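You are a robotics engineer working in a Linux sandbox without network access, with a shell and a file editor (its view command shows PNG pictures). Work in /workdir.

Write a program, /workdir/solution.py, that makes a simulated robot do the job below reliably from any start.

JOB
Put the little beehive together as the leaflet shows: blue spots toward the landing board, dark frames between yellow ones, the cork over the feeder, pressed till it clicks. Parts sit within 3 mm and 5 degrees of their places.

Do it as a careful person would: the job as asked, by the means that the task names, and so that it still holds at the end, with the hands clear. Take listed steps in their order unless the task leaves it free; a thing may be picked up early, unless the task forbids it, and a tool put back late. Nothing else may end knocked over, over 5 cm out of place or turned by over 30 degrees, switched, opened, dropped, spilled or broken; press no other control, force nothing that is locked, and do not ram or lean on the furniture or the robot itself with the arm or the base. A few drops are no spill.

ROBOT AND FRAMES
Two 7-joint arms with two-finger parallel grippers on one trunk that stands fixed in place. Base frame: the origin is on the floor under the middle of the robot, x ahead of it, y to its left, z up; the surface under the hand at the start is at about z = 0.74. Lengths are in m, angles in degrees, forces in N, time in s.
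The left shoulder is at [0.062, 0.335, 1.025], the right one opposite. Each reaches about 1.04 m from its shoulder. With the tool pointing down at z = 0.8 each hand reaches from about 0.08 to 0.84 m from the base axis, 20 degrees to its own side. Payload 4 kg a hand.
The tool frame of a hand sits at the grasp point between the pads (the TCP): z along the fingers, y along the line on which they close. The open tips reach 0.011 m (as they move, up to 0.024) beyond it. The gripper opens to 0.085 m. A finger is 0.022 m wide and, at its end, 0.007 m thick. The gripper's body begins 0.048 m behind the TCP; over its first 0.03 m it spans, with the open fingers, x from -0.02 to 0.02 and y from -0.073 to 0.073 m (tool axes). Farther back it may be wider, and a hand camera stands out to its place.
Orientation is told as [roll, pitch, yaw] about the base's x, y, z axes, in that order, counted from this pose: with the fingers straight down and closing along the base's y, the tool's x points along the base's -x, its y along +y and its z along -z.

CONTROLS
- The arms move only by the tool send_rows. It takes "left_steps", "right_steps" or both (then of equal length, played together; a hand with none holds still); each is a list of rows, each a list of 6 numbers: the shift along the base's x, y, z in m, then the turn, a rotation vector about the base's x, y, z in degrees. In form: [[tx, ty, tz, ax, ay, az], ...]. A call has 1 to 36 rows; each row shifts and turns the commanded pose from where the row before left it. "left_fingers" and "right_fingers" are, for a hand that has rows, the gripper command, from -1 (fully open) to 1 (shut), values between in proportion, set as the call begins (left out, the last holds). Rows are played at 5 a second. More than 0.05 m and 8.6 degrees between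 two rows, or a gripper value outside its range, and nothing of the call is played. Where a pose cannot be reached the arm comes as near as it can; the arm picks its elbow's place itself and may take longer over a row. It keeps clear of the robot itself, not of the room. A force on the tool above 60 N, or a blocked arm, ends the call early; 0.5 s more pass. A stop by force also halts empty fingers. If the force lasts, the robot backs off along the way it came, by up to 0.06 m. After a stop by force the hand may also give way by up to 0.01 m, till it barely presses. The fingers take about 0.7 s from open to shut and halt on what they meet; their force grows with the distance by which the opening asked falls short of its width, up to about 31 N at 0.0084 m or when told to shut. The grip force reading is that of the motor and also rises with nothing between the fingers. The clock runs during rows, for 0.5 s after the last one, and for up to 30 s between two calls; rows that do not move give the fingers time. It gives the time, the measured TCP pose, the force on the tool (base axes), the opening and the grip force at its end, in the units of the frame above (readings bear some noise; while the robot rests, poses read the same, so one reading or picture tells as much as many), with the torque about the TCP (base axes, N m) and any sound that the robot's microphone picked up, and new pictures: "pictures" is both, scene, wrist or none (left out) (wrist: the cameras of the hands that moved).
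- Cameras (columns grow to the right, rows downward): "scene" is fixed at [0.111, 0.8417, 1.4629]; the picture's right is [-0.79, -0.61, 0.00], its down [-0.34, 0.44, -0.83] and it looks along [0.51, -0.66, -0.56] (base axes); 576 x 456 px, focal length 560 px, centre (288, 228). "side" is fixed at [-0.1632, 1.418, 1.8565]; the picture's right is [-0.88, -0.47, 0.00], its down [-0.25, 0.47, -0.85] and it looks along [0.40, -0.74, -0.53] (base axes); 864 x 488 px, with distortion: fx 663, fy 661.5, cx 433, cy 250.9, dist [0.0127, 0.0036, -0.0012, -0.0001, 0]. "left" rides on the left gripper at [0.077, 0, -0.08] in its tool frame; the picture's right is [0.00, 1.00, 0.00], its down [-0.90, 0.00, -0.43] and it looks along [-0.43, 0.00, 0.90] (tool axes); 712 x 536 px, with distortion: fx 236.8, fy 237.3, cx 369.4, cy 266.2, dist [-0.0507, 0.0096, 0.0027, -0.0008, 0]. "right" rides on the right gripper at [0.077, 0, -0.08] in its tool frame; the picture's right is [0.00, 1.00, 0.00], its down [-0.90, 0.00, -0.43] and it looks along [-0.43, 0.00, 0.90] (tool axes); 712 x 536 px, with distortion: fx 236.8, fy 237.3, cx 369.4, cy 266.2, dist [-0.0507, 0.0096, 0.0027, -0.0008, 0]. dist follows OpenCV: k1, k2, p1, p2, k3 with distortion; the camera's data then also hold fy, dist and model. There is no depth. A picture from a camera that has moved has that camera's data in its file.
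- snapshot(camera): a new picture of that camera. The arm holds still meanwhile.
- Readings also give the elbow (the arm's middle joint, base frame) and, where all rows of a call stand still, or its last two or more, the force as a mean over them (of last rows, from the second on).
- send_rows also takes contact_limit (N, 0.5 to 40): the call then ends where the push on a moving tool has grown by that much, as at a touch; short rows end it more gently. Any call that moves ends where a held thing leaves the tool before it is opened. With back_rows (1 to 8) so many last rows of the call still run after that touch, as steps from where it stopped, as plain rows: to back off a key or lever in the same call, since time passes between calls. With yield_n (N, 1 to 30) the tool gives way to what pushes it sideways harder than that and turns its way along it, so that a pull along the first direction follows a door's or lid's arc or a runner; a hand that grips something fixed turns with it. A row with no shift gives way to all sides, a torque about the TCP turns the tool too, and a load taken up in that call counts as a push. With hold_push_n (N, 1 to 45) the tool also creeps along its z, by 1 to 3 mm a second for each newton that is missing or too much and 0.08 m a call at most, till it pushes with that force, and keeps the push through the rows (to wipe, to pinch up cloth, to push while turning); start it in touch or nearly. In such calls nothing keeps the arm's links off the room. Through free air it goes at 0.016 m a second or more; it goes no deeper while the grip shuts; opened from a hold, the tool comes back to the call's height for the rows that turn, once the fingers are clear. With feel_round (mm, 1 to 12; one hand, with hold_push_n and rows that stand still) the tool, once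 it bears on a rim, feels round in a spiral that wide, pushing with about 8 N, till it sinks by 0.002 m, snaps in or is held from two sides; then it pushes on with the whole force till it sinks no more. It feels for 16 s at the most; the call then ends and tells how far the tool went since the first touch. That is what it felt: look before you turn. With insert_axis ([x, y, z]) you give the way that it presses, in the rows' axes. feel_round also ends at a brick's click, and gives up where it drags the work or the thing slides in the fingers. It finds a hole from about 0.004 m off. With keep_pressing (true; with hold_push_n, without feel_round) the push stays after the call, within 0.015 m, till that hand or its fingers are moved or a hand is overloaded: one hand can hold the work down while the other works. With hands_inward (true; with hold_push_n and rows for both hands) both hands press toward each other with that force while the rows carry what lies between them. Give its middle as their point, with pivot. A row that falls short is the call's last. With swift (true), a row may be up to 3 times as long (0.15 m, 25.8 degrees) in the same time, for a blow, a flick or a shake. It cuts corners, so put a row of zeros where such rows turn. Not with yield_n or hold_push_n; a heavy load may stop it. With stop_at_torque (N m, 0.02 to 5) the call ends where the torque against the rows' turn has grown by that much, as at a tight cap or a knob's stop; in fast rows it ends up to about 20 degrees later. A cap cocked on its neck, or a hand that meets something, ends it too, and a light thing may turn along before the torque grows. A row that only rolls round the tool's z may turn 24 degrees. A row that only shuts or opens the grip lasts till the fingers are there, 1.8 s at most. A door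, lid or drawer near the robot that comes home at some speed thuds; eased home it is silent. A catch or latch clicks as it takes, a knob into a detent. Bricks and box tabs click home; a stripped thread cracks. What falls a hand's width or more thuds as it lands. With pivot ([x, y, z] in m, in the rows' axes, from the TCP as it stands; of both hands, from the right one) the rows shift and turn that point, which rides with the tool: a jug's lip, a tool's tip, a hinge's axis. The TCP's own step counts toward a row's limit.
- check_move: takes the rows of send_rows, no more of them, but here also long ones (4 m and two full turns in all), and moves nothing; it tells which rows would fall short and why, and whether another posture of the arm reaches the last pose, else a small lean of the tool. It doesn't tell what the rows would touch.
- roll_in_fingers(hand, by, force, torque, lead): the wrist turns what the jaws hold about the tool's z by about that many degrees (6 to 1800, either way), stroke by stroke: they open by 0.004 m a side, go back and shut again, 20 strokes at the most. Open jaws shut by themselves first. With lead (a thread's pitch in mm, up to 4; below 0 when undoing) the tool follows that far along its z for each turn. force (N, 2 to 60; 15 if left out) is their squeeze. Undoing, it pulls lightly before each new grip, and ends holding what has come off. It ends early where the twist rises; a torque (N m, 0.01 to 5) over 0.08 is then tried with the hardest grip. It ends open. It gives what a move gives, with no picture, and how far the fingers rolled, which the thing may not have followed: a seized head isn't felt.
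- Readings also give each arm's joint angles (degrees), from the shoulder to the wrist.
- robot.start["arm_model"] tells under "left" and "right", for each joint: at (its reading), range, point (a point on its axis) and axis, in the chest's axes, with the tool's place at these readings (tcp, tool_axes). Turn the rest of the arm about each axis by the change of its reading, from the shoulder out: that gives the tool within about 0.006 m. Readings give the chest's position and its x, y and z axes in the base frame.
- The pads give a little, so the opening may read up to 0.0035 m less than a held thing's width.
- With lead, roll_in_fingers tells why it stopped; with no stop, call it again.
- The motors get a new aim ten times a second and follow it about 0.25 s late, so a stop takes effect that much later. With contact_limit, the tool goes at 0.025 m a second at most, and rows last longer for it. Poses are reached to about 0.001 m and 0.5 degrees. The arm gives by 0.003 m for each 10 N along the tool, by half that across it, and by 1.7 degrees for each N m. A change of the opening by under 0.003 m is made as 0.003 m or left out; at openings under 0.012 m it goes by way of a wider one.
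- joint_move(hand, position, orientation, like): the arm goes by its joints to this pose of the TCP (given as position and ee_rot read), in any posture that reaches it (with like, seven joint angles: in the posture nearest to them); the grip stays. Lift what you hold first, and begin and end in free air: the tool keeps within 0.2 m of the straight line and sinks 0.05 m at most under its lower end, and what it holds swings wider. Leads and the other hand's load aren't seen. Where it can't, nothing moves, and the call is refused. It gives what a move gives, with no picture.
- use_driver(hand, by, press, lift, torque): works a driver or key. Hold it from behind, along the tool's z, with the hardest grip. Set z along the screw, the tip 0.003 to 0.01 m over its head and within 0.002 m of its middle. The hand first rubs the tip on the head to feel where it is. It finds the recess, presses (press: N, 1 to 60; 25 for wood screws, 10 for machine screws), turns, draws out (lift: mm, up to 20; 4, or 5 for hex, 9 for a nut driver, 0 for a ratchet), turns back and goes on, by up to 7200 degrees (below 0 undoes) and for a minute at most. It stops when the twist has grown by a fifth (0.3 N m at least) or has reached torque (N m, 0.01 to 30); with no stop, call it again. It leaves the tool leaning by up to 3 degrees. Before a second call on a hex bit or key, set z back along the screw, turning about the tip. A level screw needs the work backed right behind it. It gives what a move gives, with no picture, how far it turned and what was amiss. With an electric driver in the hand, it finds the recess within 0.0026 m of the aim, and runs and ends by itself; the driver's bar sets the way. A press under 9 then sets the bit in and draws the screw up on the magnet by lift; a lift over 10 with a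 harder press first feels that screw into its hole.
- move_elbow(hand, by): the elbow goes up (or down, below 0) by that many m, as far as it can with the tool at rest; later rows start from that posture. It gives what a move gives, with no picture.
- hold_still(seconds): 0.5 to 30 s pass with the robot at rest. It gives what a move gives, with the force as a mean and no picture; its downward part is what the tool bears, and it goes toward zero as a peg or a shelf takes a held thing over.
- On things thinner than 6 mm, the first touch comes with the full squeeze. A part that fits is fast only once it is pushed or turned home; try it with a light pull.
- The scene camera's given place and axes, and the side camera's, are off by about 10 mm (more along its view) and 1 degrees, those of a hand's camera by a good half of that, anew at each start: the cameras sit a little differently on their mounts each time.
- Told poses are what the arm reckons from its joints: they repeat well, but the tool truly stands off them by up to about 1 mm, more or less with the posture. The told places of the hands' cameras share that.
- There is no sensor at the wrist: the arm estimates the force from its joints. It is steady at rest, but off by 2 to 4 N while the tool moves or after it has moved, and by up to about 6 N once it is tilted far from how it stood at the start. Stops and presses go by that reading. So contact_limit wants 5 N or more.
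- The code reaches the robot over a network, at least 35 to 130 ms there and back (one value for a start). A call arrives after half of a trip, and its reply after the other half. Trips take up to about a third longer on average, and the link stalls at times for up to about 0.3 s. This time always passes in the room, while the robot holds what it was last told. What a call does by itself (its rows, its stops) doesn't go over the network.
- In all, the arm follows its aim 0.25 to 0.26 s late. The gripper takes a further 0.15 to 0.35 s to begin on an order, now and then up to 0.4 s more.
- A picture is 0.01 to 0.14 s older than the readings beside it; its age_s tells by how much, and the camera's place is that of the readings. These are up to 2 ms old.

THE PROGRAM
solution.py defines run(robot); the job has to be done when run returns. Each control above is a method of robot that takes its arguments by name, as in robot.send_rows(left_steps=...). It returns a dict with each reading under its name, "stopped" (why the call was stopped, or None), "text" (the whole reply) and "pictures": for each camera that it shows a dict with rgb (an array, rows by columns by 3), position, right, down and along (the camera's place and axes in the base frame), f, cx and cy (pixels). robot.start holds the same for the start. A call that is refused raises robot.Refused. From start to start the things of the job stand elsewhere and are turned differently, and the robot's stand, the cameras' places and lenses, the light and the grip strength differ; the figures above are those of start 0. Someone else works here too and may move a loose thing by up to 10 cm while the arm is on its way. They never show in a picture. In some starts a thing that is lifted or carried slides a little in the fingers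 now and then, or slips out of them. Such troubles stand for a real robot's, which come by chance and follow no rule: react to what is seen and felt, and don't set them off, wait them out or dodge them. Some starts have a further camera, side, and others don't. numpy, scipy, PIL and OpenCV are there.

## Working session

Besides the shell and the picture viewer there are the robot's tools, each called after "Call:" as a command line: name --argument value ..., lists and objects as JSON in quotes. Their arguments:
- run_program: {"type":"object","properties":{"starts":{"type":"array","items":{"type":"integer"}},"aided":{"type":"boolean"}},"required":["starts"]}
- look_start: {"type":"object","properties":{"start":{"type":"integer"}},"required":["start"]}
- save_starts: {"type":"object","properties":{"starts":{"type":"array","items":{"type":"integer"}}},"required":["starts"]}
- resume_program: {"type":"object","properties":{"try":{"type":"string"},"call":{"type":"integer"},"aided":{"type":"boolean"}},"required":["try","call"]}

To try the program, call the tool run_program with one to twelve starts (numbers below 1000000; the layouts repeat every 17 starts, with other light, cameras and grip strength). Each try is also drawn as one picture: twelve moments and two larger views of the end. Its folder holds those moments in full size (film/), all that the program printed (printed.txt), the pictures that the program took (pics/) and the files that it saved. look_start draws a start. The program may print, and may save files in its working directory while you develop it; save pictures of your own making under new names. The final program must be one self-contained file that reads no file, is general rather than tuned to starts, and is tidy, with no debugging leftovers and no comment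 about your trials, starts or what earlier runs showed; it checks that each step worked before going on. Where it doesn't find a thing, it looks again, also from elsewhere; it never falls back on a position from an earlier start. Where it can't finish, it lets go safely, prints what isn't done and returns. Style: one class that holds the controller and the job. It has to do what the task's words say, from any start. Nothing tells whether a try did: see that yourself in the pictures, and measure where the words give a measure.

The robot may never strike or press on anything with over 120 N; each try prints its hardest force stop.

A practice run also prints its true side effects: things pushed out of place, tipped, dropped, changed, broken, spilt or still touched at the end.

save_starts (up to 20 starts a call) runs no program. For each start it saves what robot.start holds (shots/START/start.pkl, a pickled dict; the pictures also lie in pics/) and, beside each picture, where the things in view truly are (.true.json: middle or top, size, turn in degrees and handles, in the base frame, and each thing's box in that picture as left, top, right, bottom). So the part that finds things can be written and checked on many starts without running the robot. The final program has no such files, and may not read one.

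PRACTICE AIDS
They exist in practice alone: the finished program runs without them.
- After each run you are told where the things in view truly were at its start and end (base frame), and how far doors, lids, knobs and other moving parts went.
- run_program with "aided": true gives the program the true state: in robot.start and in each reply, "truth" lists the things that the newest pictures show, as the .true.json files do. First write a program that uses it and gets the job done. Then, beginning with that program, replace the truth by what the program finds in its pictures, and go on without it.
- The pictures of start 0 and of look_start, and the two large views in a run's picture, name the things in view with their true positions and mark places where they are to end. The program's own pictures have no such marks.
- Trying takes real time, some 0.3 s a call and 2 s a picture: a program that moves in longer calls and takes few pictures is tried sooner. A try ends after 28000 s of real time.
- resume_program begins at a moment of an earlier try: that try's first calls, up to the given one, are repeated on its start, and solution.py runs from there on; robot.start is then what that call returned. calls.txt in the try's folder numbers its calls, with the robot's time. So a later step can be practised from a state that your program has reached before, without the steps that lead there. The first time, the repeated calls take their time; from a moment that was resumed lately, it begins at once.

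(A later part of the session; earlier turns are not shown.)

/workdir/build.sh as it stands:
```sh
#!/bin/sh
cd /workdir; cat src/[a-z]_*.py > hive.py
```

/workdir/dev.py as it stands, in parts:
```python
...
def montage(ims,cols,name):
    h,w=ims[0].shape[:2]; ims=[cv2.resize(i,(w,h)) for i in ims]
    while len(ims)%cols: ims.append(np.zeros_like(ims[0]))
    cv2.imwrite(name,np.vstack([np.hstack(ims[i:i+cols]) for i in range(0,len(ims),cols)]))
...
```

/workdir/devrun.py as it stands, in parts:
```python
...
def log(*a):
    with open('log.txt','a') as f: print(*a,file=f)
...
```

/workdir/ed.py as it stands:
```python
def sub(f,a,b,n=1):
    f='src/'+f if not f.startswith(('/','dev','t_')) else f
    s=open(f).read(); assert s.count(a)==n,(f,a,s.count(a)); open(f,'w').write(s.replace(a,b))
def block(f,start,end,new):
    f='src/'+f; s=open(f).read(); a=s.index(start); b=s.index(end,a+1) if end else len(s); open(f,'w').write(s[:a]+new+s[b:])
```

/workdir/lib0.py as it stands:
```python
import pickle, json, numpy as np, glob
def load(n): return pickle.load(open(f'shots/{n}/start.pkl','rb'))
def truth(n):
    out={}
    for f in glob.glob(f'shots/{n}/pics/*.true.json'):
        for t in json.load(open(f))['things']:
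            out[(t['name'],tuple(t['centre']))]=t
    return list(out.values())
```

```bash
cd /workdir; cat src/h_job.py src/z_tail.py; cat devrun.py; cat sol_full.py sol_inj.py sol_res.py; cat lg.sh sm.sh
```

```text
    # The job

    def way_in(self, step):
        return self.passage(step.name, self.poses[step.base] @ step.place, step.entry)

    def misfit(self, step, pose):
        """The distance and the angle by which a pose is off a step's place."""
        place = self.poses[step.base] @ step.place
        distance, angle = min((apart(pose, place @ pose_of(yaw=turn)) for turn in shape_of(step.name).turns),
                              key=lambda offs: offs[1])
        return distance, tilt(pose) / 2 if step.name == 'cork' else angle

    def fetch(self, step):
        """Take a step's part, by way of a stopover where no one grip does for the whole way."""
        name, end = step.name, self.way_in(step)
        direct = self.plan(name, self.way_out(name), end).cost
        if direct > 7:
            stopover = self.stopover(name, end)
            if stopover.cost + 4 < direct:
                self.set_aside(name, stopover.place)
            elif np.isinf(direct):
                self.set_upright(name)
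                self.settle()
        self.take(name, self.way_in(step))

    def line_up(self, step):
        """Bring the held part to where it goes in. Returns its place."""
        hand, turn = self.load.hand, self.easiest(self.way_in(step))
        self.observe(hand, step.base, self.holding_at(self.way_in(step)[2] @ turn))
        hover = self.holding_at(self.way_in(step)[2] @ turn)
        if apart(self.hand_pose(hand), hover)[0] > 8 * MM:
            self.go(hand, hover)
            self.look(hand, step.base)
        place, entry, _ = self.way_in(step) @ turn
        self.move(hand, self.holding_at(entry), 0.012)
        return place

    def push_in(self, step, place):
        """Push the held slide into its slot; a short way first, to see that it neither sags nor pushes the floor."""
        hand, floor = self.load.hand, self.poses['floor']
        if self.has_slid():
            self.regrip()
            self.move(hand, self.holding_at(place @ pose_of(*step.entry)))
        entry = self.hand_pose(hand)
        self.feel(hand, self.holding_at(place @ pose_of(0, -0.105, 2.5 * MM)), 12)
        self.look(hand, 'floor')
        if apart(floor, self.poses['floor'])[0] < 8 * MM and not self.has_slid():
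            place = self.poses['floor'] @ step.place
            self.feel(hand, self.holding_at(place @ pose_of(0, 3 * MM, 1.5 * MM)), 12, 3 * MM)
        if apart(self.poses[step.name], place)[0] > 7 * MM:
            self.move(hand, entry, 0.008)
            raise Trouble('the slide does not go in')

    def seat(self, step, place):
        """Lower the held part onto its place."""
        hand, entry = self.load.hand, self.hand_pose(self.load.hand)
        if self.lower(place) > 8 * MM:
            self.move(hand, entry, 0.008)
            raise Trouble(f'the {step.name} does not sink home')

    def press_cork(self):
        """Press the cork with shut fingers until it clicks. Returns the hand that did."""
        top = carry(self.poses['cork'], np.array([0, 0, shape_of('cork').boxes[:, 2].max()]))
        options = []
        for hand, yaw, lean in product(HANDS, range(0, 360, 30), (0, 8, 16)):
            at = backed(pose_of(*top, 0, lean, yaw), tip_depth(0))
            distance, angle = apart(self.hand_pose(hand), at)
            options.append((strain(hand, raised(at, HOVER))[0] + lean / 6 + 2 * distance + angle / 200, hand, at))
        _, hand, at = min(options, key=lambda option: option[0])
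        self.go(hand, raised(at, HOVER), 0)
        self.feel(hand, raised(at, -2 * MM))
        for force in (26, 34, 42):
            if 'snap' not in self.heard:
                self.send(hand, [STILL] * 7, hold_push_n=force, insert_axis=[0, 0, -1])
        self.move(hand, raised(at, HOVER), 0.012)
        if 'snap' not in self.heard:
            raise Trouble('the cork does not click', 'cork')
        return hand

    def sits(self, pictures, step, allowed):
        """Whether some pictures show a part within a distance of its place. If so, its pose is noted."""
        name = step.name
        guesses = [self.poses[name] @ pose_of(y=-out * MM) for out in ((0, 9, 18) if name == 'slide' else (0,))]
        fit = max((self.compare(pictures, name, guess, SEATED) for guess in guesses), key=lambda fit: fit.grade)
        distance, angle = self.misfit(step, fit.pose)
        self.note(name, fit, distance, angle, allowed)
        perched = name in HIDING_PARTS and tilt(fit.pose) > 1
        reversed_ = name == 'body' and sum(self.blue_end(picture, fit.pose) for picture in pictures) < -1.5
        if reversed_:
            self.poses[name] = self.poses[name] @ pose_of(yaw=180)
        if fit.grade < 0.5 or distance > allowed or angle > 4 or perched or reversed_:
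            return False
        self.poses[name] = level(fit.pose, (self.poses[step.base] @ step.place)[2, 3])
        return True

    def check(self, hand, step):
        """Measure a part that was just left against what it was put on: from two sides, and in doubt from a third."""
        name, pictures = step.name, []
        wanted = [name] if name in HIDING_PARTS else [name, step.base]
        for at in self.vantages(hand, wanted, self.hand_pose(hand), self.gap(hand)):
            self.go(hand, at)
            pictures.append(self.photograph(hand))
            self.keep_track(pictures[-1], name)
            if len(pictures) > 1:
                self.poses[name] = nearest_turn(name, self.poses[step.base] @ step.place, self.poses[name])
                allowed = 3 * MM if self.measure_base(pictures, step.base) else 4 * MM if name in HIDING_PARTS else 0
                if self.sits(pictures, step, allowed):
                    return pictures
        raise Trouble(f'the {name} is not in its place', name)

    def review(self, pictures):
        """Before the hive is closed: note what hangs in it and no longer seems to be in its place."""
        for step in STEPS:
            if step.name in INSERTS and step.name in self.hive and not self.sits(pictures, step, 3.5 * MM):
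                self.hive.remove(step.name)
                self.strays.append(step.name)

    def note(self, *a):
        pass

    def is_home(self, step):
        distance, angle = self.misfit(step, self.poses[step.name])
        return not self.load and distance < (5.5 if step.name == 'cork' else 3) * MM and angle < 4

    def install(self, step):
        if not self.is_home(step):
            if not self.load:
                if step.name == 'slide':
                    self.make_room()
                self.fetch(step)
            hand, place = self.load.hand, self.line_up(step)
            self.heard = ''
            (self.push_in if step.name == 'slide' else self.seat)(step, place)
            self.release(place)
            if step.name != 'cork':
                pictures = self.check(hand, step)
                if set(INSERTS) - set(self.hive) == {step.name}:
                    self.review(pictures)
        if step.name == 'cork':
            self.check(self.press_cork(), step)
        self.hive.append(step.name)

    def settle(self):
        """Find the parts that have strayed, and set them upright."""
        for _ in range(6):
            if not self.strays:
                return
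            name = self.strays[0]
            if name in self.hive:
                self.find_hive()
            else:
                self.locate(name)
            if tilt(self.poses[name]) < 3 or any(other.name == name and self.is_home(other) for other in STEPS):
                self.poses[name] = level(self.poses[name], self.poses[name][2, 3])
                self.strays.remove(name)
            else:
                self.set_upright(name)
        raise Trouble(f'the {self.strays[0]} does not come upright')

    def find_hive(self):
        name = self.anchor()
        pictures = self.ring(self.poses[name][:3, 3], self.table + 0.35, 0.08, 4)
        fits = [fit for picture in pictures
                for fit in self.search(picture, name, self.poses[name][:3, 3], (0.25, 0.25), SOUGHT)[:1]]
        if not fits:
            raise Trouble('the hive is not where it was')
        pose = max(fits, key=lambda fit: fit.grade * fit.seen).pose
        self.relocate(name, nearest_turn(name, level(pose, self.poses[name][2, 3]), self.poses[name]))

    def draw_back(self):
        """Lift the hands that are low."""
        for hand in HANDS:
            if self.hand_pose(hand)[2, 3] < 1.0:
                self.follow(hand, self.line_to(hand, raised(self.hand_pose(hand), 0.05), 0.012))

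    def attempt(self, step):
        """Do a step. After trouble, take stock and do it anew; a part that is still held gets one more try as it is."""
        held_before = None
        for troubles in range(MOST_TROUBLES + 1):
            try:
                if troubles:
                    self.draw_back()
                if self.load and (self.load is held_before or self.strays or self.load.name != step.name):
                    self.put_back()
                held_before = self.load
                self.settle()
                return self.install(step)
            except (Trouble, self.robot.Refused) as trouble:
                print(trouble)
                if getattr(trouble, 'part', None) not in (None, *self.strays):
                    self.strays.insert(0, trouble.part)
        raise Trouble(f'the {step.name} cannot be put in its place')

    def clear_away(self):
        """Let go of what is held, and take the hands out of the way."""
        for _ in range(3):
            try:
                if self.load:
                    self.put_back()
                for hand in HANDS:
                    self.park(hand)
                return
            except (Trouble, self.robot.Refused):
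                self.draw_back()

    def steps_left(self):
        return [step for step in STEPS if step.name not in self.hive]

    def assemble(self):
        try:
            self.survey()
            for _ in range(2 * len(STEPS)):
                if self.steps_left():
                    self.attempt(self.steps_left()[0])
        except (Trouble, self.robot.Refused) as trouble:
            print(trouble)
        self.clear_away()
        if self.steps_left():
            print('not done:', ', '.join(step.name for step in self.steps_left()))


def run(robot):
    HiveBuilder(robot).assemble()
import pickle,time,traceback
from hive import *
import hive
from dev import tposes,NM
np.set_printoptions(precision=4,suppress=True,linewidth=220)
def nums(p): n=numbers_of(p); return '[%.1f %.1f %.1f | %.1f %.1f %.1f]'%(*(n[:3]*1e3),*n[3:])
def log(*a):
    with open('log.txt','a') as f: print(*a,file=f)
class Dev(HiveBuilder):
    npic=0; truth=None
    def photograph(s,hand):
        r=s.robot.snapshot(camera=hand); p=s.picture_from(hand,r['pictures'][hand])
        s.npic+=1
        if r.get('truth'): s.truth=tposes(r['truth']); s.raw=r['truth']
        pickle.dump(dict(hand=hand,lens=p.lens,reading={k:v for k,v in s.reading.items() if k not in('pictures','truth','arm_model')},truth=r.get('truth'),
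             state={k:getattr(s,k) for k in('poses','mounts','table','table_tints','hive','load','strays')}),open('p%03d.pkl'%s.npic,'wb'))
        log('PIC',s.npic,hand,nums(p.at),'t',s.reading['t'])
        return p
    def send(s,hand,rows,gap=None,aim=None,**o):
        try: return super().send(hand,rows,gap,aim,**o)
        finally:
            r=s.reading; snd=r.get('heard')
            log('  send',hand[0],len(rows),gap,o or '',nums(s.hand_pose(hand)),'F',r[hand+'_force'],'g',r[hand+'_finger_gap'],'J',np.round(r[hand+'_joint angles']).astype(int).tolist(),(r['stopped'] or '')[:90],snd or '')
    def terr(s,name,pose):
        if not s.truth: return ''
        c=[t for k,t in s.truth.items() if k.rstrip(' 12')==name.rstrip(' 12')]
        if not c: return ''
        t=nearest_turn(name,min(c,key=lambda t:apart(t,pose)[0]),pose)
        return 'err '+nums(inverse(t)@pose)
    def sight(s,picture,name): s.lastfit=super().sight(picture,name); return s.lastfit
    def look(s,hand,name):
        old=dict(s.poses); f=super().look(hand,name)
        log('  look',name,f,'g %.2f s %.2f'%(s.lastfit.grade,s.lastfit.seen),'chg',nums(inverse(old[name])@s.poses[name]),s.terr(name,s.poses[name]))
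        if s.load: n=s.load.name; log('  held',n,'chg',nums(inverse(old[n])@s.poses[n]),s.terr(n,s.poses[n]))
        for k in old:
            if k!=name and not(s.load and s.load.name==k) and not(k in s.hive and name in s.hive) and apart(old[k],s.poses[k])[0]>.006: log('  MOVED',k,nums(old[k]),nums(s.poses[k]),s.terr(k,s.poses[k]))
        return f
    def note(s,name,fit,d,a,allowed): log('  CHECK',name,'g %.2f s %.2f off %.1f %.1f allowed %.0f'%(fit.grade,fit.seen,d*1e3,a,allowed*1e3),s.terr(name,fit.pose))
    def note_fit(s,name,fit):
        c=carry(fit.pose,shape_of(name).middle); ts=[t for t in (s.raw if s.truth else []) if NM.get(t['name'])==name.rstrip(' 12')]
        t=min(ts,key=lambda t:np.linalg.norm(t['centre']-c)) if ts else None
        log('  FOUND',name,'met %.2f s %.2f'%(fit.met,fit.seen),nums(fit.pose),'tilt %.0f'%tilt(fit.pose),t and 'true tilt %d err %s'%(t['tilt'],((c-t['centre'])*1e3).round(1)))
    def mark(s,tag):
        log('=== %s  (call %d)'%(tag,s.robot.n))
        pickle.dump({k:v for k,v in s.__dict__.items() if k!='robot'},open('state%03d.pkl'%s.robot.n,'wb'))
    def guarded(s,f,*a):
        try: return f(*a)
        except Exception as e: log('!!! TROUBLE',repr(e)[:150]); raise
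    def install(s,step): s.mark('INSTALL '+step.name); s.guarded(super().install,step)
    def settle(s):
        if s.strays: s.mark('SETTLE %s'%s.strays)
        s.guarded(super().settle)
    def set_upright(s,name): s.mark('UPRIGHT '+name); super().set_upright(name)
    def draw_out(s,name): log('== draw_out',name); super().draw_out(name)
    def regrip(s): log('== regrip'); super().regrip()
    def put_back(s): s.mark('PUT BACK'); s.guarded(super().put_back)
    def put_down(s,place): log('== put_down',nums(place)); super().put_down(place)
    def ring(s,*a): log('  RING first',s.npic+1,*a); return super().ring(*a)
    def lift(s,name,hand,grip):
        log('== lift',name,hand,'cost %.1f w %.0f'%(grip.cost,grip.width*1e3),nums(grip.at),'lean %.0f'%tilt(s.poses[name]@grip.at)); super().lift(name,hand,grip)
    def best_site(s):
        r=super().best_site(); log('SITE',nums(r.pose),r.stays,r.blockers); return r
    def lower(s,place): h=super().lower(place); log('  LOWER high %.1f'%(h*1e3)); return h
    drops={}
    def travel(s,hand,goal,gap=None):
        if s.load and s.load.name in s.drops and not s.strays and apart(goal,s.hand_pose(hand))[0]>.12:
            share=s.drops.pop(s.load.name); way=s.route(hand,goal,0)
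            poses=[p for o,t in zip(way,way[1:]) if (o!=t).any() for p in between(o,t,.025)]
            d=np.cumsum([apart(a,c)[0] for a,c in zip([s.hand_pose(hand)]+poses,poses)]); k=int(np.searchsorted(d,share*d[-1]))
            s.follow(hand,poses[:k+1]); load=s.load; s.load=None; log('### INJECTED DROP',load.name,share)
            s.follow(hand,poses[k+1:k+4] or poses[-1:],load.width+.004); s.poses[load.name]=s.hand_pose(hand)@load.grip
            raise Trouble('injected',load.name)
        super().travel(hand,goal,gap)
    def study(s,pics):
        m=super().study(pics); log('missing',m,'table',s.table)
        pickle.dump({k:getattr(s,k) for k in('poses','mounts','table','bare_table','rack_places')},open('world.pkl','wb')); return m

class Counted:
    def __init__(s,robot,start=None,n=0): s.r=robot; s.n=n; s.start=start or robot.start; s.Refused=robot.Refused
    def __getattr__(s,k):
        f=getattr(s.r,k)
        def call(**a): s.n+=1; return f(**a)
        return call
def fresh(robot):
    pickle.dump(robot.start,open('start.pkl','wb')); return Dev(Counted(robot))
def resumed(robot,run,call):
    start=pickle.load(open(f'/workdir/runs/{run}/start.pkl','rb')); pickle.dump(start,open('start.pkl','wb'))
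    b=Dev(Counted(robot,start,call)); b.__dict__.update(pickle.load(open(f'/workdir/runs/{run}/state{call:03d}.pkl','rb'))); return b
import sys; sys.path.insert(0,'/workdir')
from devrun import *
def run(robot):
    try: fresh(robot).assemble()
    except Exception: log(traceback.format_exc())
import sys; sys.path.insert(0,'/workdir')
from devrun import *
import json
def run(robot):
    try:
        b=fresh(robot)
        plans=json.load(open('/workdir/inj.json'))
        k=int(open('/workdir/inj_count').read()); open('/workdir/inj_count','w').write(str(k+1))
        b.drops=dict(plans[k%len(plans)]); log('DROPS',b.drops)
        b.assemble()
    except Exception: log(traceback.format_exc())
import sys; sys.path.insert(0,'/workdir')
from devrun import *
import json
def run(robot):
    try:
        c=json.load(open('/workdir/res.json'))
        b=resumed(robot,c['run'],c['call']); b.drops=c.get('drops',{}); Dev.survey=lambda s:None
        if c.get('until'): Dev.steps_left=lambda s:[] if c['until'] in s.hive else HiveBuilder.steps_left(s)
        b.assemble()
    except Exception: log(traceback.format_exc())
#!/bin/sh
grep -v "  send\|^PIC" /workdir/runs/$1/log.txt | grep -v "^  File\|^    " | cut -c1-${2:-150}
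#!/bin/sh
# short account of the troubles in some runs
for d in /workdir/runs/$1*; do echo "#### $(basename $d)"; grep "DROPS\|###\|TROUBLE\|FOUND\|draw_out\|regrip\|put_down\|MOVED\|Error\|^missing \['" $d/log.txt | sed 's/!!! TROUBLE Trouble//' | cut -c1-${2:-125} | uniq | head -${3:-30}; grep "not done" $d/printed.txt; done
```

```bash
cd /workdir; ./build.sh; cp hive.py solution.py; python -c "import solution"; cp -r src src_bak3; cat dev.py | head -80; cat t_drag.py; cat t_comb.py
```

```text
from hive import *
import hive,pickle,glob,os
from lib0 import load,truth
np.set_printoptions(precision=3,suppress=True,linewidth=200)
NM={'hive floor':'floor','floor slide':'slide','hive body':'body','hive feeder':'feeder','queen excluder':'excluder','honey frame':'honey frame','brood frame':'brood frame','inner cover':'cover','feed cork':'cork','hive roof':'roof'}
INS=('feeder','excluder','honey frame','brood frame')
def tposes(T):
    out={}
    for t in sorted(T,key=lambda t:-t['centre'][1]):
        if t['name'] not in NM: continue
        k=NM[t['name']]; P=pose_of(*t['centre'][:2],t['foot_top_z'][0],yaw=t['yaw'])
        if k=='floor': P=P@pose_of(.0185)
        if k=='slide': P=P@pose_of(0,.0236)
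        if k in INS: P=raised(P,.068 if 'frame' in k else .066)
        if 'frame' in k: k+=' 2' if k+' 1' in out else ' 1'
        out[k]=P
    return out
def start_truth(n):
    P=tposes(truth(n)); f=P['feeder']; P['rack']=pose_of(f[0,3],f[1,3]-.063,.74,yaw=-90); return P
def overlay(b,pic,poses,scale=2,doubt=RESTING):
    im=cv2.resize((255*(pic.lens['rgb'][...,::-1]/255.)**.8).astype(np.uint8),None,fx=scale,fy=scale,interpolation=cv2.INTER_CUBIC)
    old=b.poses; b.poses=dict(poses)
    for n,p in poses.items():
        e=b.edge_matches(pic,n,p,p,doubt,2)
        if e is None: continue
        for u,f,er in zip(e.pixels,e.found,e.errors):
            col=(0,0,255) if not f else (0,255,0) if abs(er)<.8 else (255,0,255)
            cv2.circle(im,tuple(np.round(((u+.5)*scale-.5)*16).astype(int)),14,col,-1,cv2.LINE_AA,4)
    b.poses=old
    return np.ascontiguousarray(im[::-1,::-1])
def montage(ims,cols,name):
    h,w=ims[0].shape[:2]; ims=[cv2.resize(i,(w,h)) for i in ims]
    while len(ims)%cols: ims.append(np.zeros_like(ims[0]))
    cv2.imwrite(name,np.vstack([np.hstack(ims[i:i+cols]) for i in range(0,len(ims),cols)]))
def reload_pic(run,i):
    b=HiveBuilder(Record(start=pickle.load(open(f'runs/{run}/start.pkl','rb'))))
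    d=pickle.load(open(f'runs/{run}/p{i:03d}.pkl','rb')); b.reading=d['reading']; b.__dict__.update(d['state'])
    return b,b.picture_from(d['hand'],d['lens']),(tposes(d['truth']) if d['truth'] else None)
def ortho(p,pose,us,vs,fn,gamma=.6):
    U,V=np.meshgrid(us,vs); pts=carry(pose,np.stack([np.broadcast_to(c,U.shape).ravel() for c in fn(U,V)],1)*MM)
    px=project(p,pts)[0].reshape(*U.shape,2).astype(np.float32)
    im=cv2.remap(p.lens['rgb'],px[...,0],px[...,1],cv2.INTER_CUBIC)
    return np.ascontiguousarray((255*(im[...,::-1]/255.)**gamma).astype(np.uint8))
def reload_state(run,call):
    b=HiveBuilder(Record(start=pickle.load(open(f'runs/{run}/start.pkl','rb'))))
    b.__dict__.update(pickle.load(open(f'runs/{run}/state{call:03d}.pkl','rb'))); return b
from t_fake import *
from dev import reload_state
for run,call,name in (('025_start43',210,'excluder'),('025_start45',408,'honey frame 1')):
    b=reload_state(run,call); f=Fake(b); f.rumours={}
    for i in range(4):
        t=time.time(); P=f.poses[name]
        try: f.set_upright(name)
        except Trouble as e: print(e); break
        print(run,name,nums(P),'->',nums(f.poses[name]),f.events,'w %.0f'%(getattr(f,'w',0)*1e3),'%.0fs'%(time.time()-t),flush=True)
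        if not f.strays: break
from t_st import *
from devrun import nums
import re,sys,glob
def cases(pat):
    for f in sorted(glob.glob(f'runs/{pat}/log.txt')):
        run=f.split('/')[1]; name=None; out=[]
        for l in open(f):
            m=re.match(r"=== SETTLE \['([^']+)'",l) or re.match(r"### DROP\w* (.+?) [\d.]+",l)
            if m: name=m.group(1); fresh=True
            m=re.match(r'  RING first (\d+) \[(.*?)\] \S+ \S+ (\d+)',l)
            if m and m.group(3)=='8' and name and fresh: out.append([run,name,int(m.group(1)),np.array(m.group(2).split(),float),None]); fresh=False
            elif m and m.group(3)=='4' and out and out[-1][2]+8==int(m.group(1)): out[-1][4]=int(m.group(1))
        seen=set()
        for c in out:
            key=(c[1],*np.round(c[3][:2]/.06))
            if key not in seen: seen.add(key); yield c
def comb(run,name,k,spot,k2):
    b,pics,T=load_ring(run,k); W=pickle.load(open(f'runs/{run}/world.pkl','rb')); b.bare_table=W['bare_table']
    close=load_ring(run,k2,4)[1] if k2 else pics[1::2]
    seq=[pics]; b.ring=lambda *a: seq.pop() if seq else close
    last=b.poses.pop(name,None); last=pose_of(*spot[:2],1.0) if last is None else last
    ts=[t for t in T if NM.get(t['name'])==name.rstrip(' 12')]
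    def note(name,fit):
        c=carry(fit.pose,shape_of(name).middle); t=min(ts,key=lambda t:np.linalg.norm(t['centre']-c)) if ts else None
        print('  ',run,k,name,'met %.2f s %.2f'%(fit.met,fit.seen),'tilt %.0f'%tilt(fit.pose),t and 'true %d err %s'%(t['tilt'],((c-t['centre'])*1e3).round(1)),'%.0fs'%(time.time()-t0),flush=True)
    b.note_fit=note; t0=time.time()
    P=b.comb(name,spot,last)
    if P is None: print('  ',run,k,name,'NOT FOUND')
    return b,P
if __name__=='__main__':
    for c in cases(sys.argv[1]): comb(*c)
```

Call:
run_program --starts '[50,51]'

```text
start 50: the program ran to its end; ended at 1319 s after 586 calls; force stops 0; side effects: none; picture: runs/029_start50/film.png
truly, at the start (base frame, m): hive floor middle [0.672, 0.175, 0.756], turned 2.0 degrees; floor slide middle [0.368, 0.184, 0.752], turned 141.0 degrees; hive body middle [0.348, 0.462, 0.791], turned 91.0 degrees; honey frame middle [0.37, 0.033, 0.793], turned -90.0 degrees; brood frame middle [0.37, -0.052, 0.793], turned -90.0 degrees; brood frame middle [0.37, -0.177, 0.793], turned -90.0 degrees; honey frame middle [0.37, -0.135, 0.793], turned -90.0 degrees; queen excluder middle [0.37, -0.093, 0.794], turned -90.0 degrees; hive feeder middle [0.37, -0.009, 0.794], turned -90.0 degrees; inner cover middle [0.696, -0.045, 0.755], turned 57.0 degrees; hive roof middle [0.55, 0.452, 0.778], turned 110.0 degrees; feed cork middle [0.524, -0.106, 0.752], turned -108.0 degrees
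truly, at the end (base frame, m): hive floor middle [0.614, 0.22, 0.756], turned 0.0 degrees; floor slide middle [0.632, 0.195, 0.757], turned 0.0 degrees; hive body middle [0.632, 0.219, 0.818], turned 0.0 degrees; honey frame middle [0.653, 0.219, 0.818], turned -180.0 degrees; brood frame middle [0.623, 0.218, 0.818], turned -180.0 degrees; brood frame middle [0.589, 0.218, 0.818], turned -180.0 degrees; honey frame middle [0.558, 0.22, 0.818], turned 180.0 degrees; queen excluder middle [0.679, 0.219, 0.819], turned -180.0 degrees; hive feeder middle [0.704, 0.219, 0.819], turned 0.0 degrees; inner cover middle [0.632, 0.218, 0.879], turned 0.0 degrees; hive roof middle [0.632, 0.218, 0.9], turned -180.0 degrees; feed cork middle [0.704, 0.219, 0.882], turned 12.0 degrees; copper boiler middle [0.41, -0.84, 0.775], turned -90.0 degrees; copper column middle [0.55, -0.785, 0.765], turned -90.0 degrees
the slide does not go in
the slide does not go in
the slide does not go in
the brood frame 2 left the fingers
the brood frame 2 left the fingers
the cork is not where it was
the fingers missed the cork

start 51: the program ran to its end; ended at 853 s after 397 calls; force stops 0; side effects: none; picture: runs/029_start51/film.png
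truly, at the start (base frame, m): hive floor middle [0.611, 0.016, 0.756], turned -91.0 degrees; floor slide middle [0.435, 0.046, 0.752], turned -95.0 degrees; hive body middle [0.409, 0.292, 0.791], turned -95.0 degrees; honey frame middle [0.42, -0.117, 0.793], turned -90.0 degrees; brood frame middle [0.42, -0.202, 0.793], turned -90.0 degrees; brood frame middle [0.42, -0.327, 0.793], turned -90.0 degrees; honey frame middle [0.42, -0.285, 0.793], turned -90.0 degrees; queen excluder middle [0.42, -0.243, 0.794], turned -90.0 degrees; hive feeder middle [0.42, -0.159, 0.794], turned -90.0 degrees; inner cover middle [0.676, -0.206, 0.755], turned 7.0 degrees; hive roof middle [0.613, 0.35, 0.778], turned 102.0 degrees; feed cork middle [0.564, -0.398, 0.752], turned -110.0 degrees
truly, at the end (base frame, m): hive floor middle [0.617, 0.039, 0.756], turned -90.0 degrees; floor slide middle [0.593, 0.021, 0.757], turned -90.0 degrees; hive body middle [0.617, 0.021, 0.818], turned -90.0 degrees; honey frame middle [0.617, 0.095, 0.818], turned -91.0 degrees; brood frame middle [0.617, 0.062, 0.818], turned -90.0 degrees; brood frame middle [0.617, 0.031, 0.818], turned 90.0 degrees; honey frame middle [0.616, -0.002, 0.818], turned -90.0 degrees; queen excluder middle [0.617, -0.026, 0.819], turned -90.0 degrees; hive feeder middle [0.616, -0.051, 0.819], turned -91.0 degrees; inner cover middle [0.617, 0.02, 0.879], turned -90.0 degrees; hive roof middle [0.618, 0.02, 0.9], turned 90.0 degrees; feed cork middle [0.617, -0.052, 0.882], turned -101.0 degrees
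the body left the fingers
the honey frame 2 left the fingers
```

View /workdir/runs/029_start50/film.png

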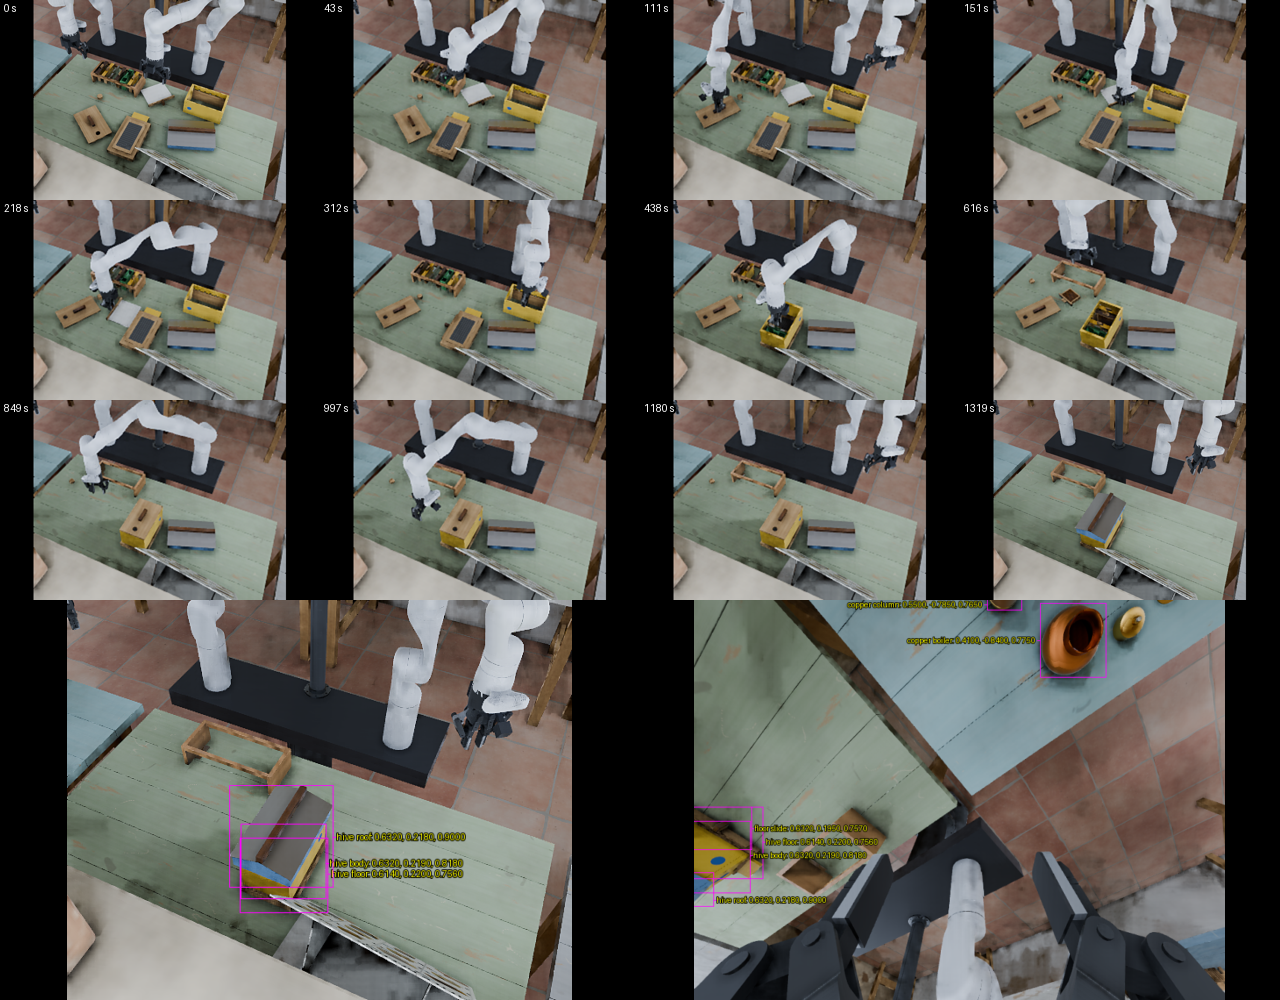

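```bash
cd /workdir; ls runs/029_start50 runs/029_start50/pics | head -30; sed -n 1,140p runs/029_start50/calls.txt | cut -c1-170
```

```text
runs/029_start50:
calls.txt
film
film.png
pics
printed.txt
solution.py

runs/029_start50/pics:
000_left.json
000_left.png
000_right.json
000_right.png
000_scene.json
000_scene.png
000_side.json
000_side.png
006_right.json
006_right.png
009_right.json
009_right.png
011_right.json
011_right.png
014_right.json
014_right.png
016_right.json
016_right.png
020_left.json
020_left.png
023_left.json
1 7.8 s joint_move
2 15.7 s joint_move
3 18.4 s send_rows
4 18.6 s snapshot
5 20.8 s send_rows
6 20.9 s snapshot
7 24.4 s send_rows
8 24.5 s snapshot
9 28.8 s send_rows
10 28.9 s snapshot
11 31.2 s send_rows
12 31.4 s snapshot
13 36.2 s send_rows
14 41.1 s send_rows
15 41.2 s snapshot
16 43.5 s send_rows
17 43.6 s snapshot
18 47.7 s send_rows
19 47.8 s snapshot
20 51.5 s send_rows
21 51.6 s snapshot
22 53.9 s send_rows
23 54.0 s snapshot
24 87.1 s send_rows
25 91.3 s send_rows
26 91.6 s snapshot
27 92.7 s send_rows
28 96.2 s send_rows
29 97.8 s send_rows
30 97.9 s snapshot
31 99.4 s send_rows
32 104.5 s send_rows
33 104.6 s snapshot
34 107.8 s send_rows
35 109.2 s send_rows
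36 110.8 s send_rows
37 112.4 s send_rows
38 116.6 s send_rows
39 120.6 s send_rows
40 120.7 s snapshot
41 122.0 s send_rows
42 125.4 s send_rows
43 126.8 s send_rows
44 134.5 s send_rows
45 136.1 s send_rows
46 137.5 s send_rows
47 137.7 s snapshot
48 142.7 s send_rows
49 142.8 s snapshot
50 144.7 s send_rows
51 144.8 s snapshot
52 146.2 s send_rows
53 149.6 s send_rows
54 151.4 s send_rows
55 151.6 s snapshot
56 153.3 s send_rows
57 155.9 s send_rows
58 164.4 s send_rows
59 164.5 s snapshot
60 168.0 s send_rows
61 168.1 s snapshot
62 169.9 s send_rows
63 173.8 s send_rows
64 173.9 s snapshot
65 175.9 s send_rows
66 177.9 s send_rows
67 181.8 s send_rows
68 182.0 s snapshot
69 185.5 s send_rows
70 185.7 s snapshot
71 187.5 s send_rows
72 189.7 s send_rows
73 191.3 s send_rows
74 192.9 s send_rows
75 193.9 s send_rows
76 195.8 s send_rows
77 196.8 s send_rows
78 200.6 s send_rows
79 200.7 s snapshot
80 202.7 s send_rows
81 204.8 s send_rows
82 206.7 s send_rows
83 206.9 s snapshot
84 209.1 s send_rows
85 215.7 s send_rows
86 217.1 s send_rows
87 218.5 s send_rows
88 220.1 s send_rows
89 223.3 s send_rows
90 223.5 s snapshot
91 225.2 s send_rows
92 225.4 s snapshot
93 226.8 s send_rows
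94 230.2 s send_rows
95 231.8 s send_rows
96 232.0 s snapshot
97 233.8 s send_rows
98 238.0 s send_rows
99 238.1 s snapshot
100 241.8 s send_rows
101 241.9 s snapshot
102 243.7 s send_rows
103 246.1 s send_rows
104 247.7 s send_rows
105 249.3 s send_rows
106 250.3 s send_rows
107 252.0 s send_rows
108 253.0 s send_rows
109 256.8 s send_rows
110 256.9 s snapshot
111 258.9 s send_rows
112 261.0 s send_rows
113 264.8 s send_rows
114 264.9 s snapshot
115 268.4 s send_rows
116 268.5 s snapshot
117 270.3 s send_rows
118 272.9 s send_rows
119 274.3 s send_rows
120 275.9 s send_rows
121 276.9 s send_rows
122 278.6 s send_rows
123 279.6 s send_rows
124 283.4 s send_rows
125 283.6 s snapshot
126 291.6 s send_rows
127 292.4 s send_rows
128 294.1 s send_rows
129 295.8 s send_rows
130 299.3 s send_rows
131 299.5 s snapshot
132 301.3 s send_rows
133 301.4 s snapshot
134 304.4 s send_rows
135 304.6 s snapshot
136 312.1 s send_rows
137 312.2 s snapshot
138 313.8 s send_rows
139 317.2 s send_rows
140 319.0 s send_rows
```

```bash
cd /workdir; python - <<'E'
from ed import *
sub('devrun.py',"    def ring(s,*a): log('  RING first',s.npic+1,*a); return super().ring(*a)",
"""    nring=0; cap=40
    def ring(s,*a):
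        s.nring+=1
        if s.nring>s.cap: raise KeyboardInterrupt('cap')
        log('  RING first',s.npic+1,*a); return super().ring(*a)""")
E
sed -i 's/except Exception: log/except BaseException: log/' sol_full.py sol_inj.py sol_res.py; cp sol_full.py solution.py
```

```text
(no output)
```

Call:
run_program --starts '[50]' --aided true

```text
start 50: the program ran to its end; ended at 833 s after 372 calls; force stops 0; side effects: none; picture: runs/030_start50/film.png
truly, at the start (base frame, m): hive floor middle [0.672, 0.175, 0.756], turned 2.0 degrees; floor slide middle [0.368, 0.184, 0.752], turned 141.0 degrees; hive body middle [0.348, 0.462, 0.791], turned 91.0 degrees; honey frame middle [0.37, 0.033, 0.793], turned -90.0 degrees; brood frame middle [0.37, -0.052, 0.793], turned -90.0 degrees; brood frame middle [0.37, -0.177, 0.793], turned -90.0 degrees; honey frame middle [0.37, -0.135, 0.793], turned -90.0 degrees; queen excluder middle [0.37, -0.093, 0.794], turned -90.0 degrees; hive feeder middle [0.37, -0.009, 0.794], turned -90.0 degrees; inner cover middle [0.696, -0.045, 0.755], turned 57.0 degrees; hive roof middle [0.55, 0.452, 0.778], turned 110.0 degrees; feed cork middle [0.524, -0.106, 0.752], turned -108.0 degrees
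truly, at the end (base frame, m): hive floor middle [0.618, 0.214, 0.756], turned 0.0 degrees; floor slide middle [0.637, 0.189, 0.757], turned 0.0 degrees; hive body middle [0.636, 0.214, 0.818], turned 0.0 degrees; honey frame middle [0.657, 0.214, 0.818], turned -180.0 degrees; brood frame middle [0.626, 0.214, 0.818], turned -180.0 degrees; brood frame middle [0.594, 0.213, 0.818], turned -180.0 degrees; honey frame middle [0.562, 0.214, 0.818], turned -179.0 degrees; queen excluder middle [0.681, 0.214, 0.819], turned -180.0 degrees; hive feeder middle [0.708, 0.214, 0.819], turned -180.0 degrees; inner cover middle [0.636, 0.214, 0.879], turned 0.0 degrees; hive roof middle [0.637, 0.214, 0.9], turned -180.0 degrees; feed cork middle [0.708, 0.215, 0.882], turned -123.0 degrees; copper boiler middle [0.41, -0.84, 0.775], turned -90.0 degrees; copper column middle [0.55, -0.785, 0.765], turned -90.0 degrees
the honey frame 1 left the fingers
the brood frame 2 left the fingers
```

```bash
cd /workdir; ls runs/029_start50/pics/*.png | sed 's/.*\///' | tr '\n' ' ' | cut -c1-900; python - <<'E'
import cv2,numpy as np,glob,json
from dev import montage
ims=[]
for k in (55,59,61,64,68,70,79,83,90,92,96,99,101,110,114,116,125,131):
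    f=glob.glob(f'runs/029_start50/pics/{k:03d}_*.png')
    if not f: print('no',k); continue
    im=cv2.imread(f[0]); j=json.load(open(f[0][:-3]+'json'))
    print(k,f[0][-9:-4],np.round(j['position'],4))
    im=cv2.resize(im[::-1,::-1],(427,322)); im=np.ascontiguousarray(im); cv2.putText(im,str(k),(5,20),0,.7,(0,0,255),2); ims.append(im)
montage(ims,4,'v.png')
E
```

```text
000_left.png 000_right.png 000_scene.png 000_side.png 006_right.png 009_right.png 011_right.png 014_right.png 016_right.png 020_left.png 023_left.png 025_left.png 028_left.png 030_left.png 034_right.png 040_right.png 044_right.png 053_left.png 061_left.png 064_left.png 066_left.png 071_left.png 076_left.png 078_left.png 082_left.png 086_left.png 089_left.png 099_left.png 104_left.png 112_left.png 114_left.png 119_left.png 122_left.png 124_left.png 135_left.png 139_left.png 141_left.png 151_left.png 158_left.png 160_left.png 162_left.png 165_left.png 169_left.png 172_left.png 175_left.png 181_left.png 183_left.png 186_left.png 190_left.png 193_left.png 202_left.png 205_left.png 207_left.png 211_left.png 214_left.png 224_left.png 226_left.png 228_left.png 232_left.png 236_left.png 245_left.png 247_left.png 249_left.png 253_left.png 256_left.png 265_left.png 267_left.png 269_left.png 274_le
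no 55
no 59
61 _left [0.702 0.222 0.972]
64 _left [0.412 0.202 0.922]
no 68
no 70
no 79
no 83
no 90
no 92
no 96
99 _left [ 0.633 -0.058  0.855]
no 101
no 110
114 _left [ 0.56  -0.085  0.882]
no 116
no 125
no 131
```

View /workdir/v.png

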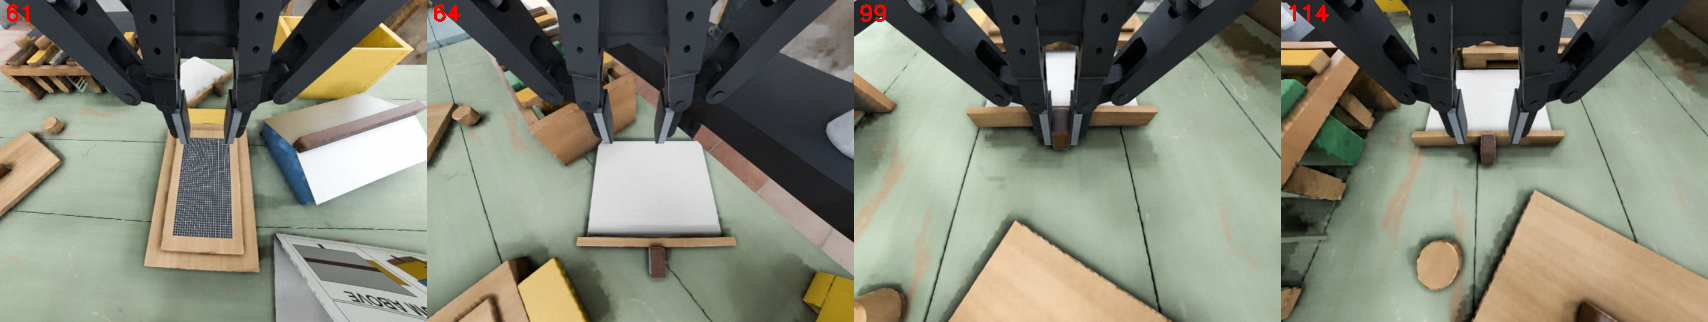

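```bash
cd /workdir; python - <<'E'
import cv2,numpy as np,glob,json
from dev import montage
ims=[]
for k in (71,76,78,82,86,89,99,104,112,114,119,122,124,135,139,141,151,158):
    f=glob.glob(f'runs/029_start50/pics/{k:03d}_*.png')
    im=cv2.imread(f[0]); j=json.load(open(f[0][:-3]+'json'))
    print(k,f[0][-9:-4],np.round(j['position'],4),np.round(j['along'],3),np.round(j['right'],3))
    im=cv2.resize(im[::-1,::-1][100:460,110:590],(400,300)); im=np.ascontiguousarray(im); cv2.putText(im,str(k),(5,20),0,.7,(0,0,255),2); ims.append(im)
montage(ims,4,'v.png')
E
```

```text
71 _left [0.46  0.296 0.847] [-0.274 -0.333 -0.902] [ 0.775 -0.632 -0.002]
76 _left [0.633 0.151 0.967] [-0.001  0.433 -0.902] [-1.     0.001  0.001]
78 _left [ 0.631 -0.086  0.888] [ 0.006  0.428 -0.904] [-1.     0.001 -0.007]
82 _left [ 0.633 -0.057  0.855] [ 0.003  0.434 -0.901] [-1.     0.001 -0.003]
86 _left [0.633 0.151 0.965] [ 0.     0.465 -0.885] [-1.     0.004  0.002]
89 _left [ 0.633 -0.087  0.887] [ 0.001  0.434 -0.901] [-1.     0.002 -0.   ]
99 _left [ 0.633 -0.058  0.855] [-0.001  0.431 -0.902] [-1.     0.004  0.003]
104 _left [ 0.561 -0.08   0.894] [-0.002  0.377 -0.926] [-1.    -0.005  0.   ]
112 _left [0.608 0.012 0.922] [ 0.003  0.43  -0.903] [-1.     0.001 -0.003]
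114 _left [ 0.56  -0.085  0.882] [ 0.003  0.431 -0.902] [-1.     0.002 -0.003]
119 _left [ 0.559 -0.085  0.847] [ 0.003  0.43  -0.903] [-1.     0.002 -0.002]
122 _left [0.633 0.153 0.968] [-0.     0.432 -0.902] [-1.     0.001  0.001]
124 _left [ 0.633 -0.087  0.888] [-0.     0.431 -0.902] [-1.     0.001  0.001]
135 _left [ 0.634 -0.057  0.855] [ 0.001  0.432 -0.902] [-1.    -0.    -0.001]
139 _left [0.633 0.153 0.968] [-0.001  0.451 -0.892] [-1.    -0.     0.001]
141 _left [ 0.633 -0.089  0.885] [ 0.004  0.474 -0.88 ] [-1.    -0.003 -0.006]
151 _left [ 0.634 -0.056  0.855] [-0.     0.428 -0.904] [-1.    -0.004 -0.002]
158 _left [0.633 0.149 0.971] [-0.002  0.432 -0.902] [-1.    -0.003  0.001]
```

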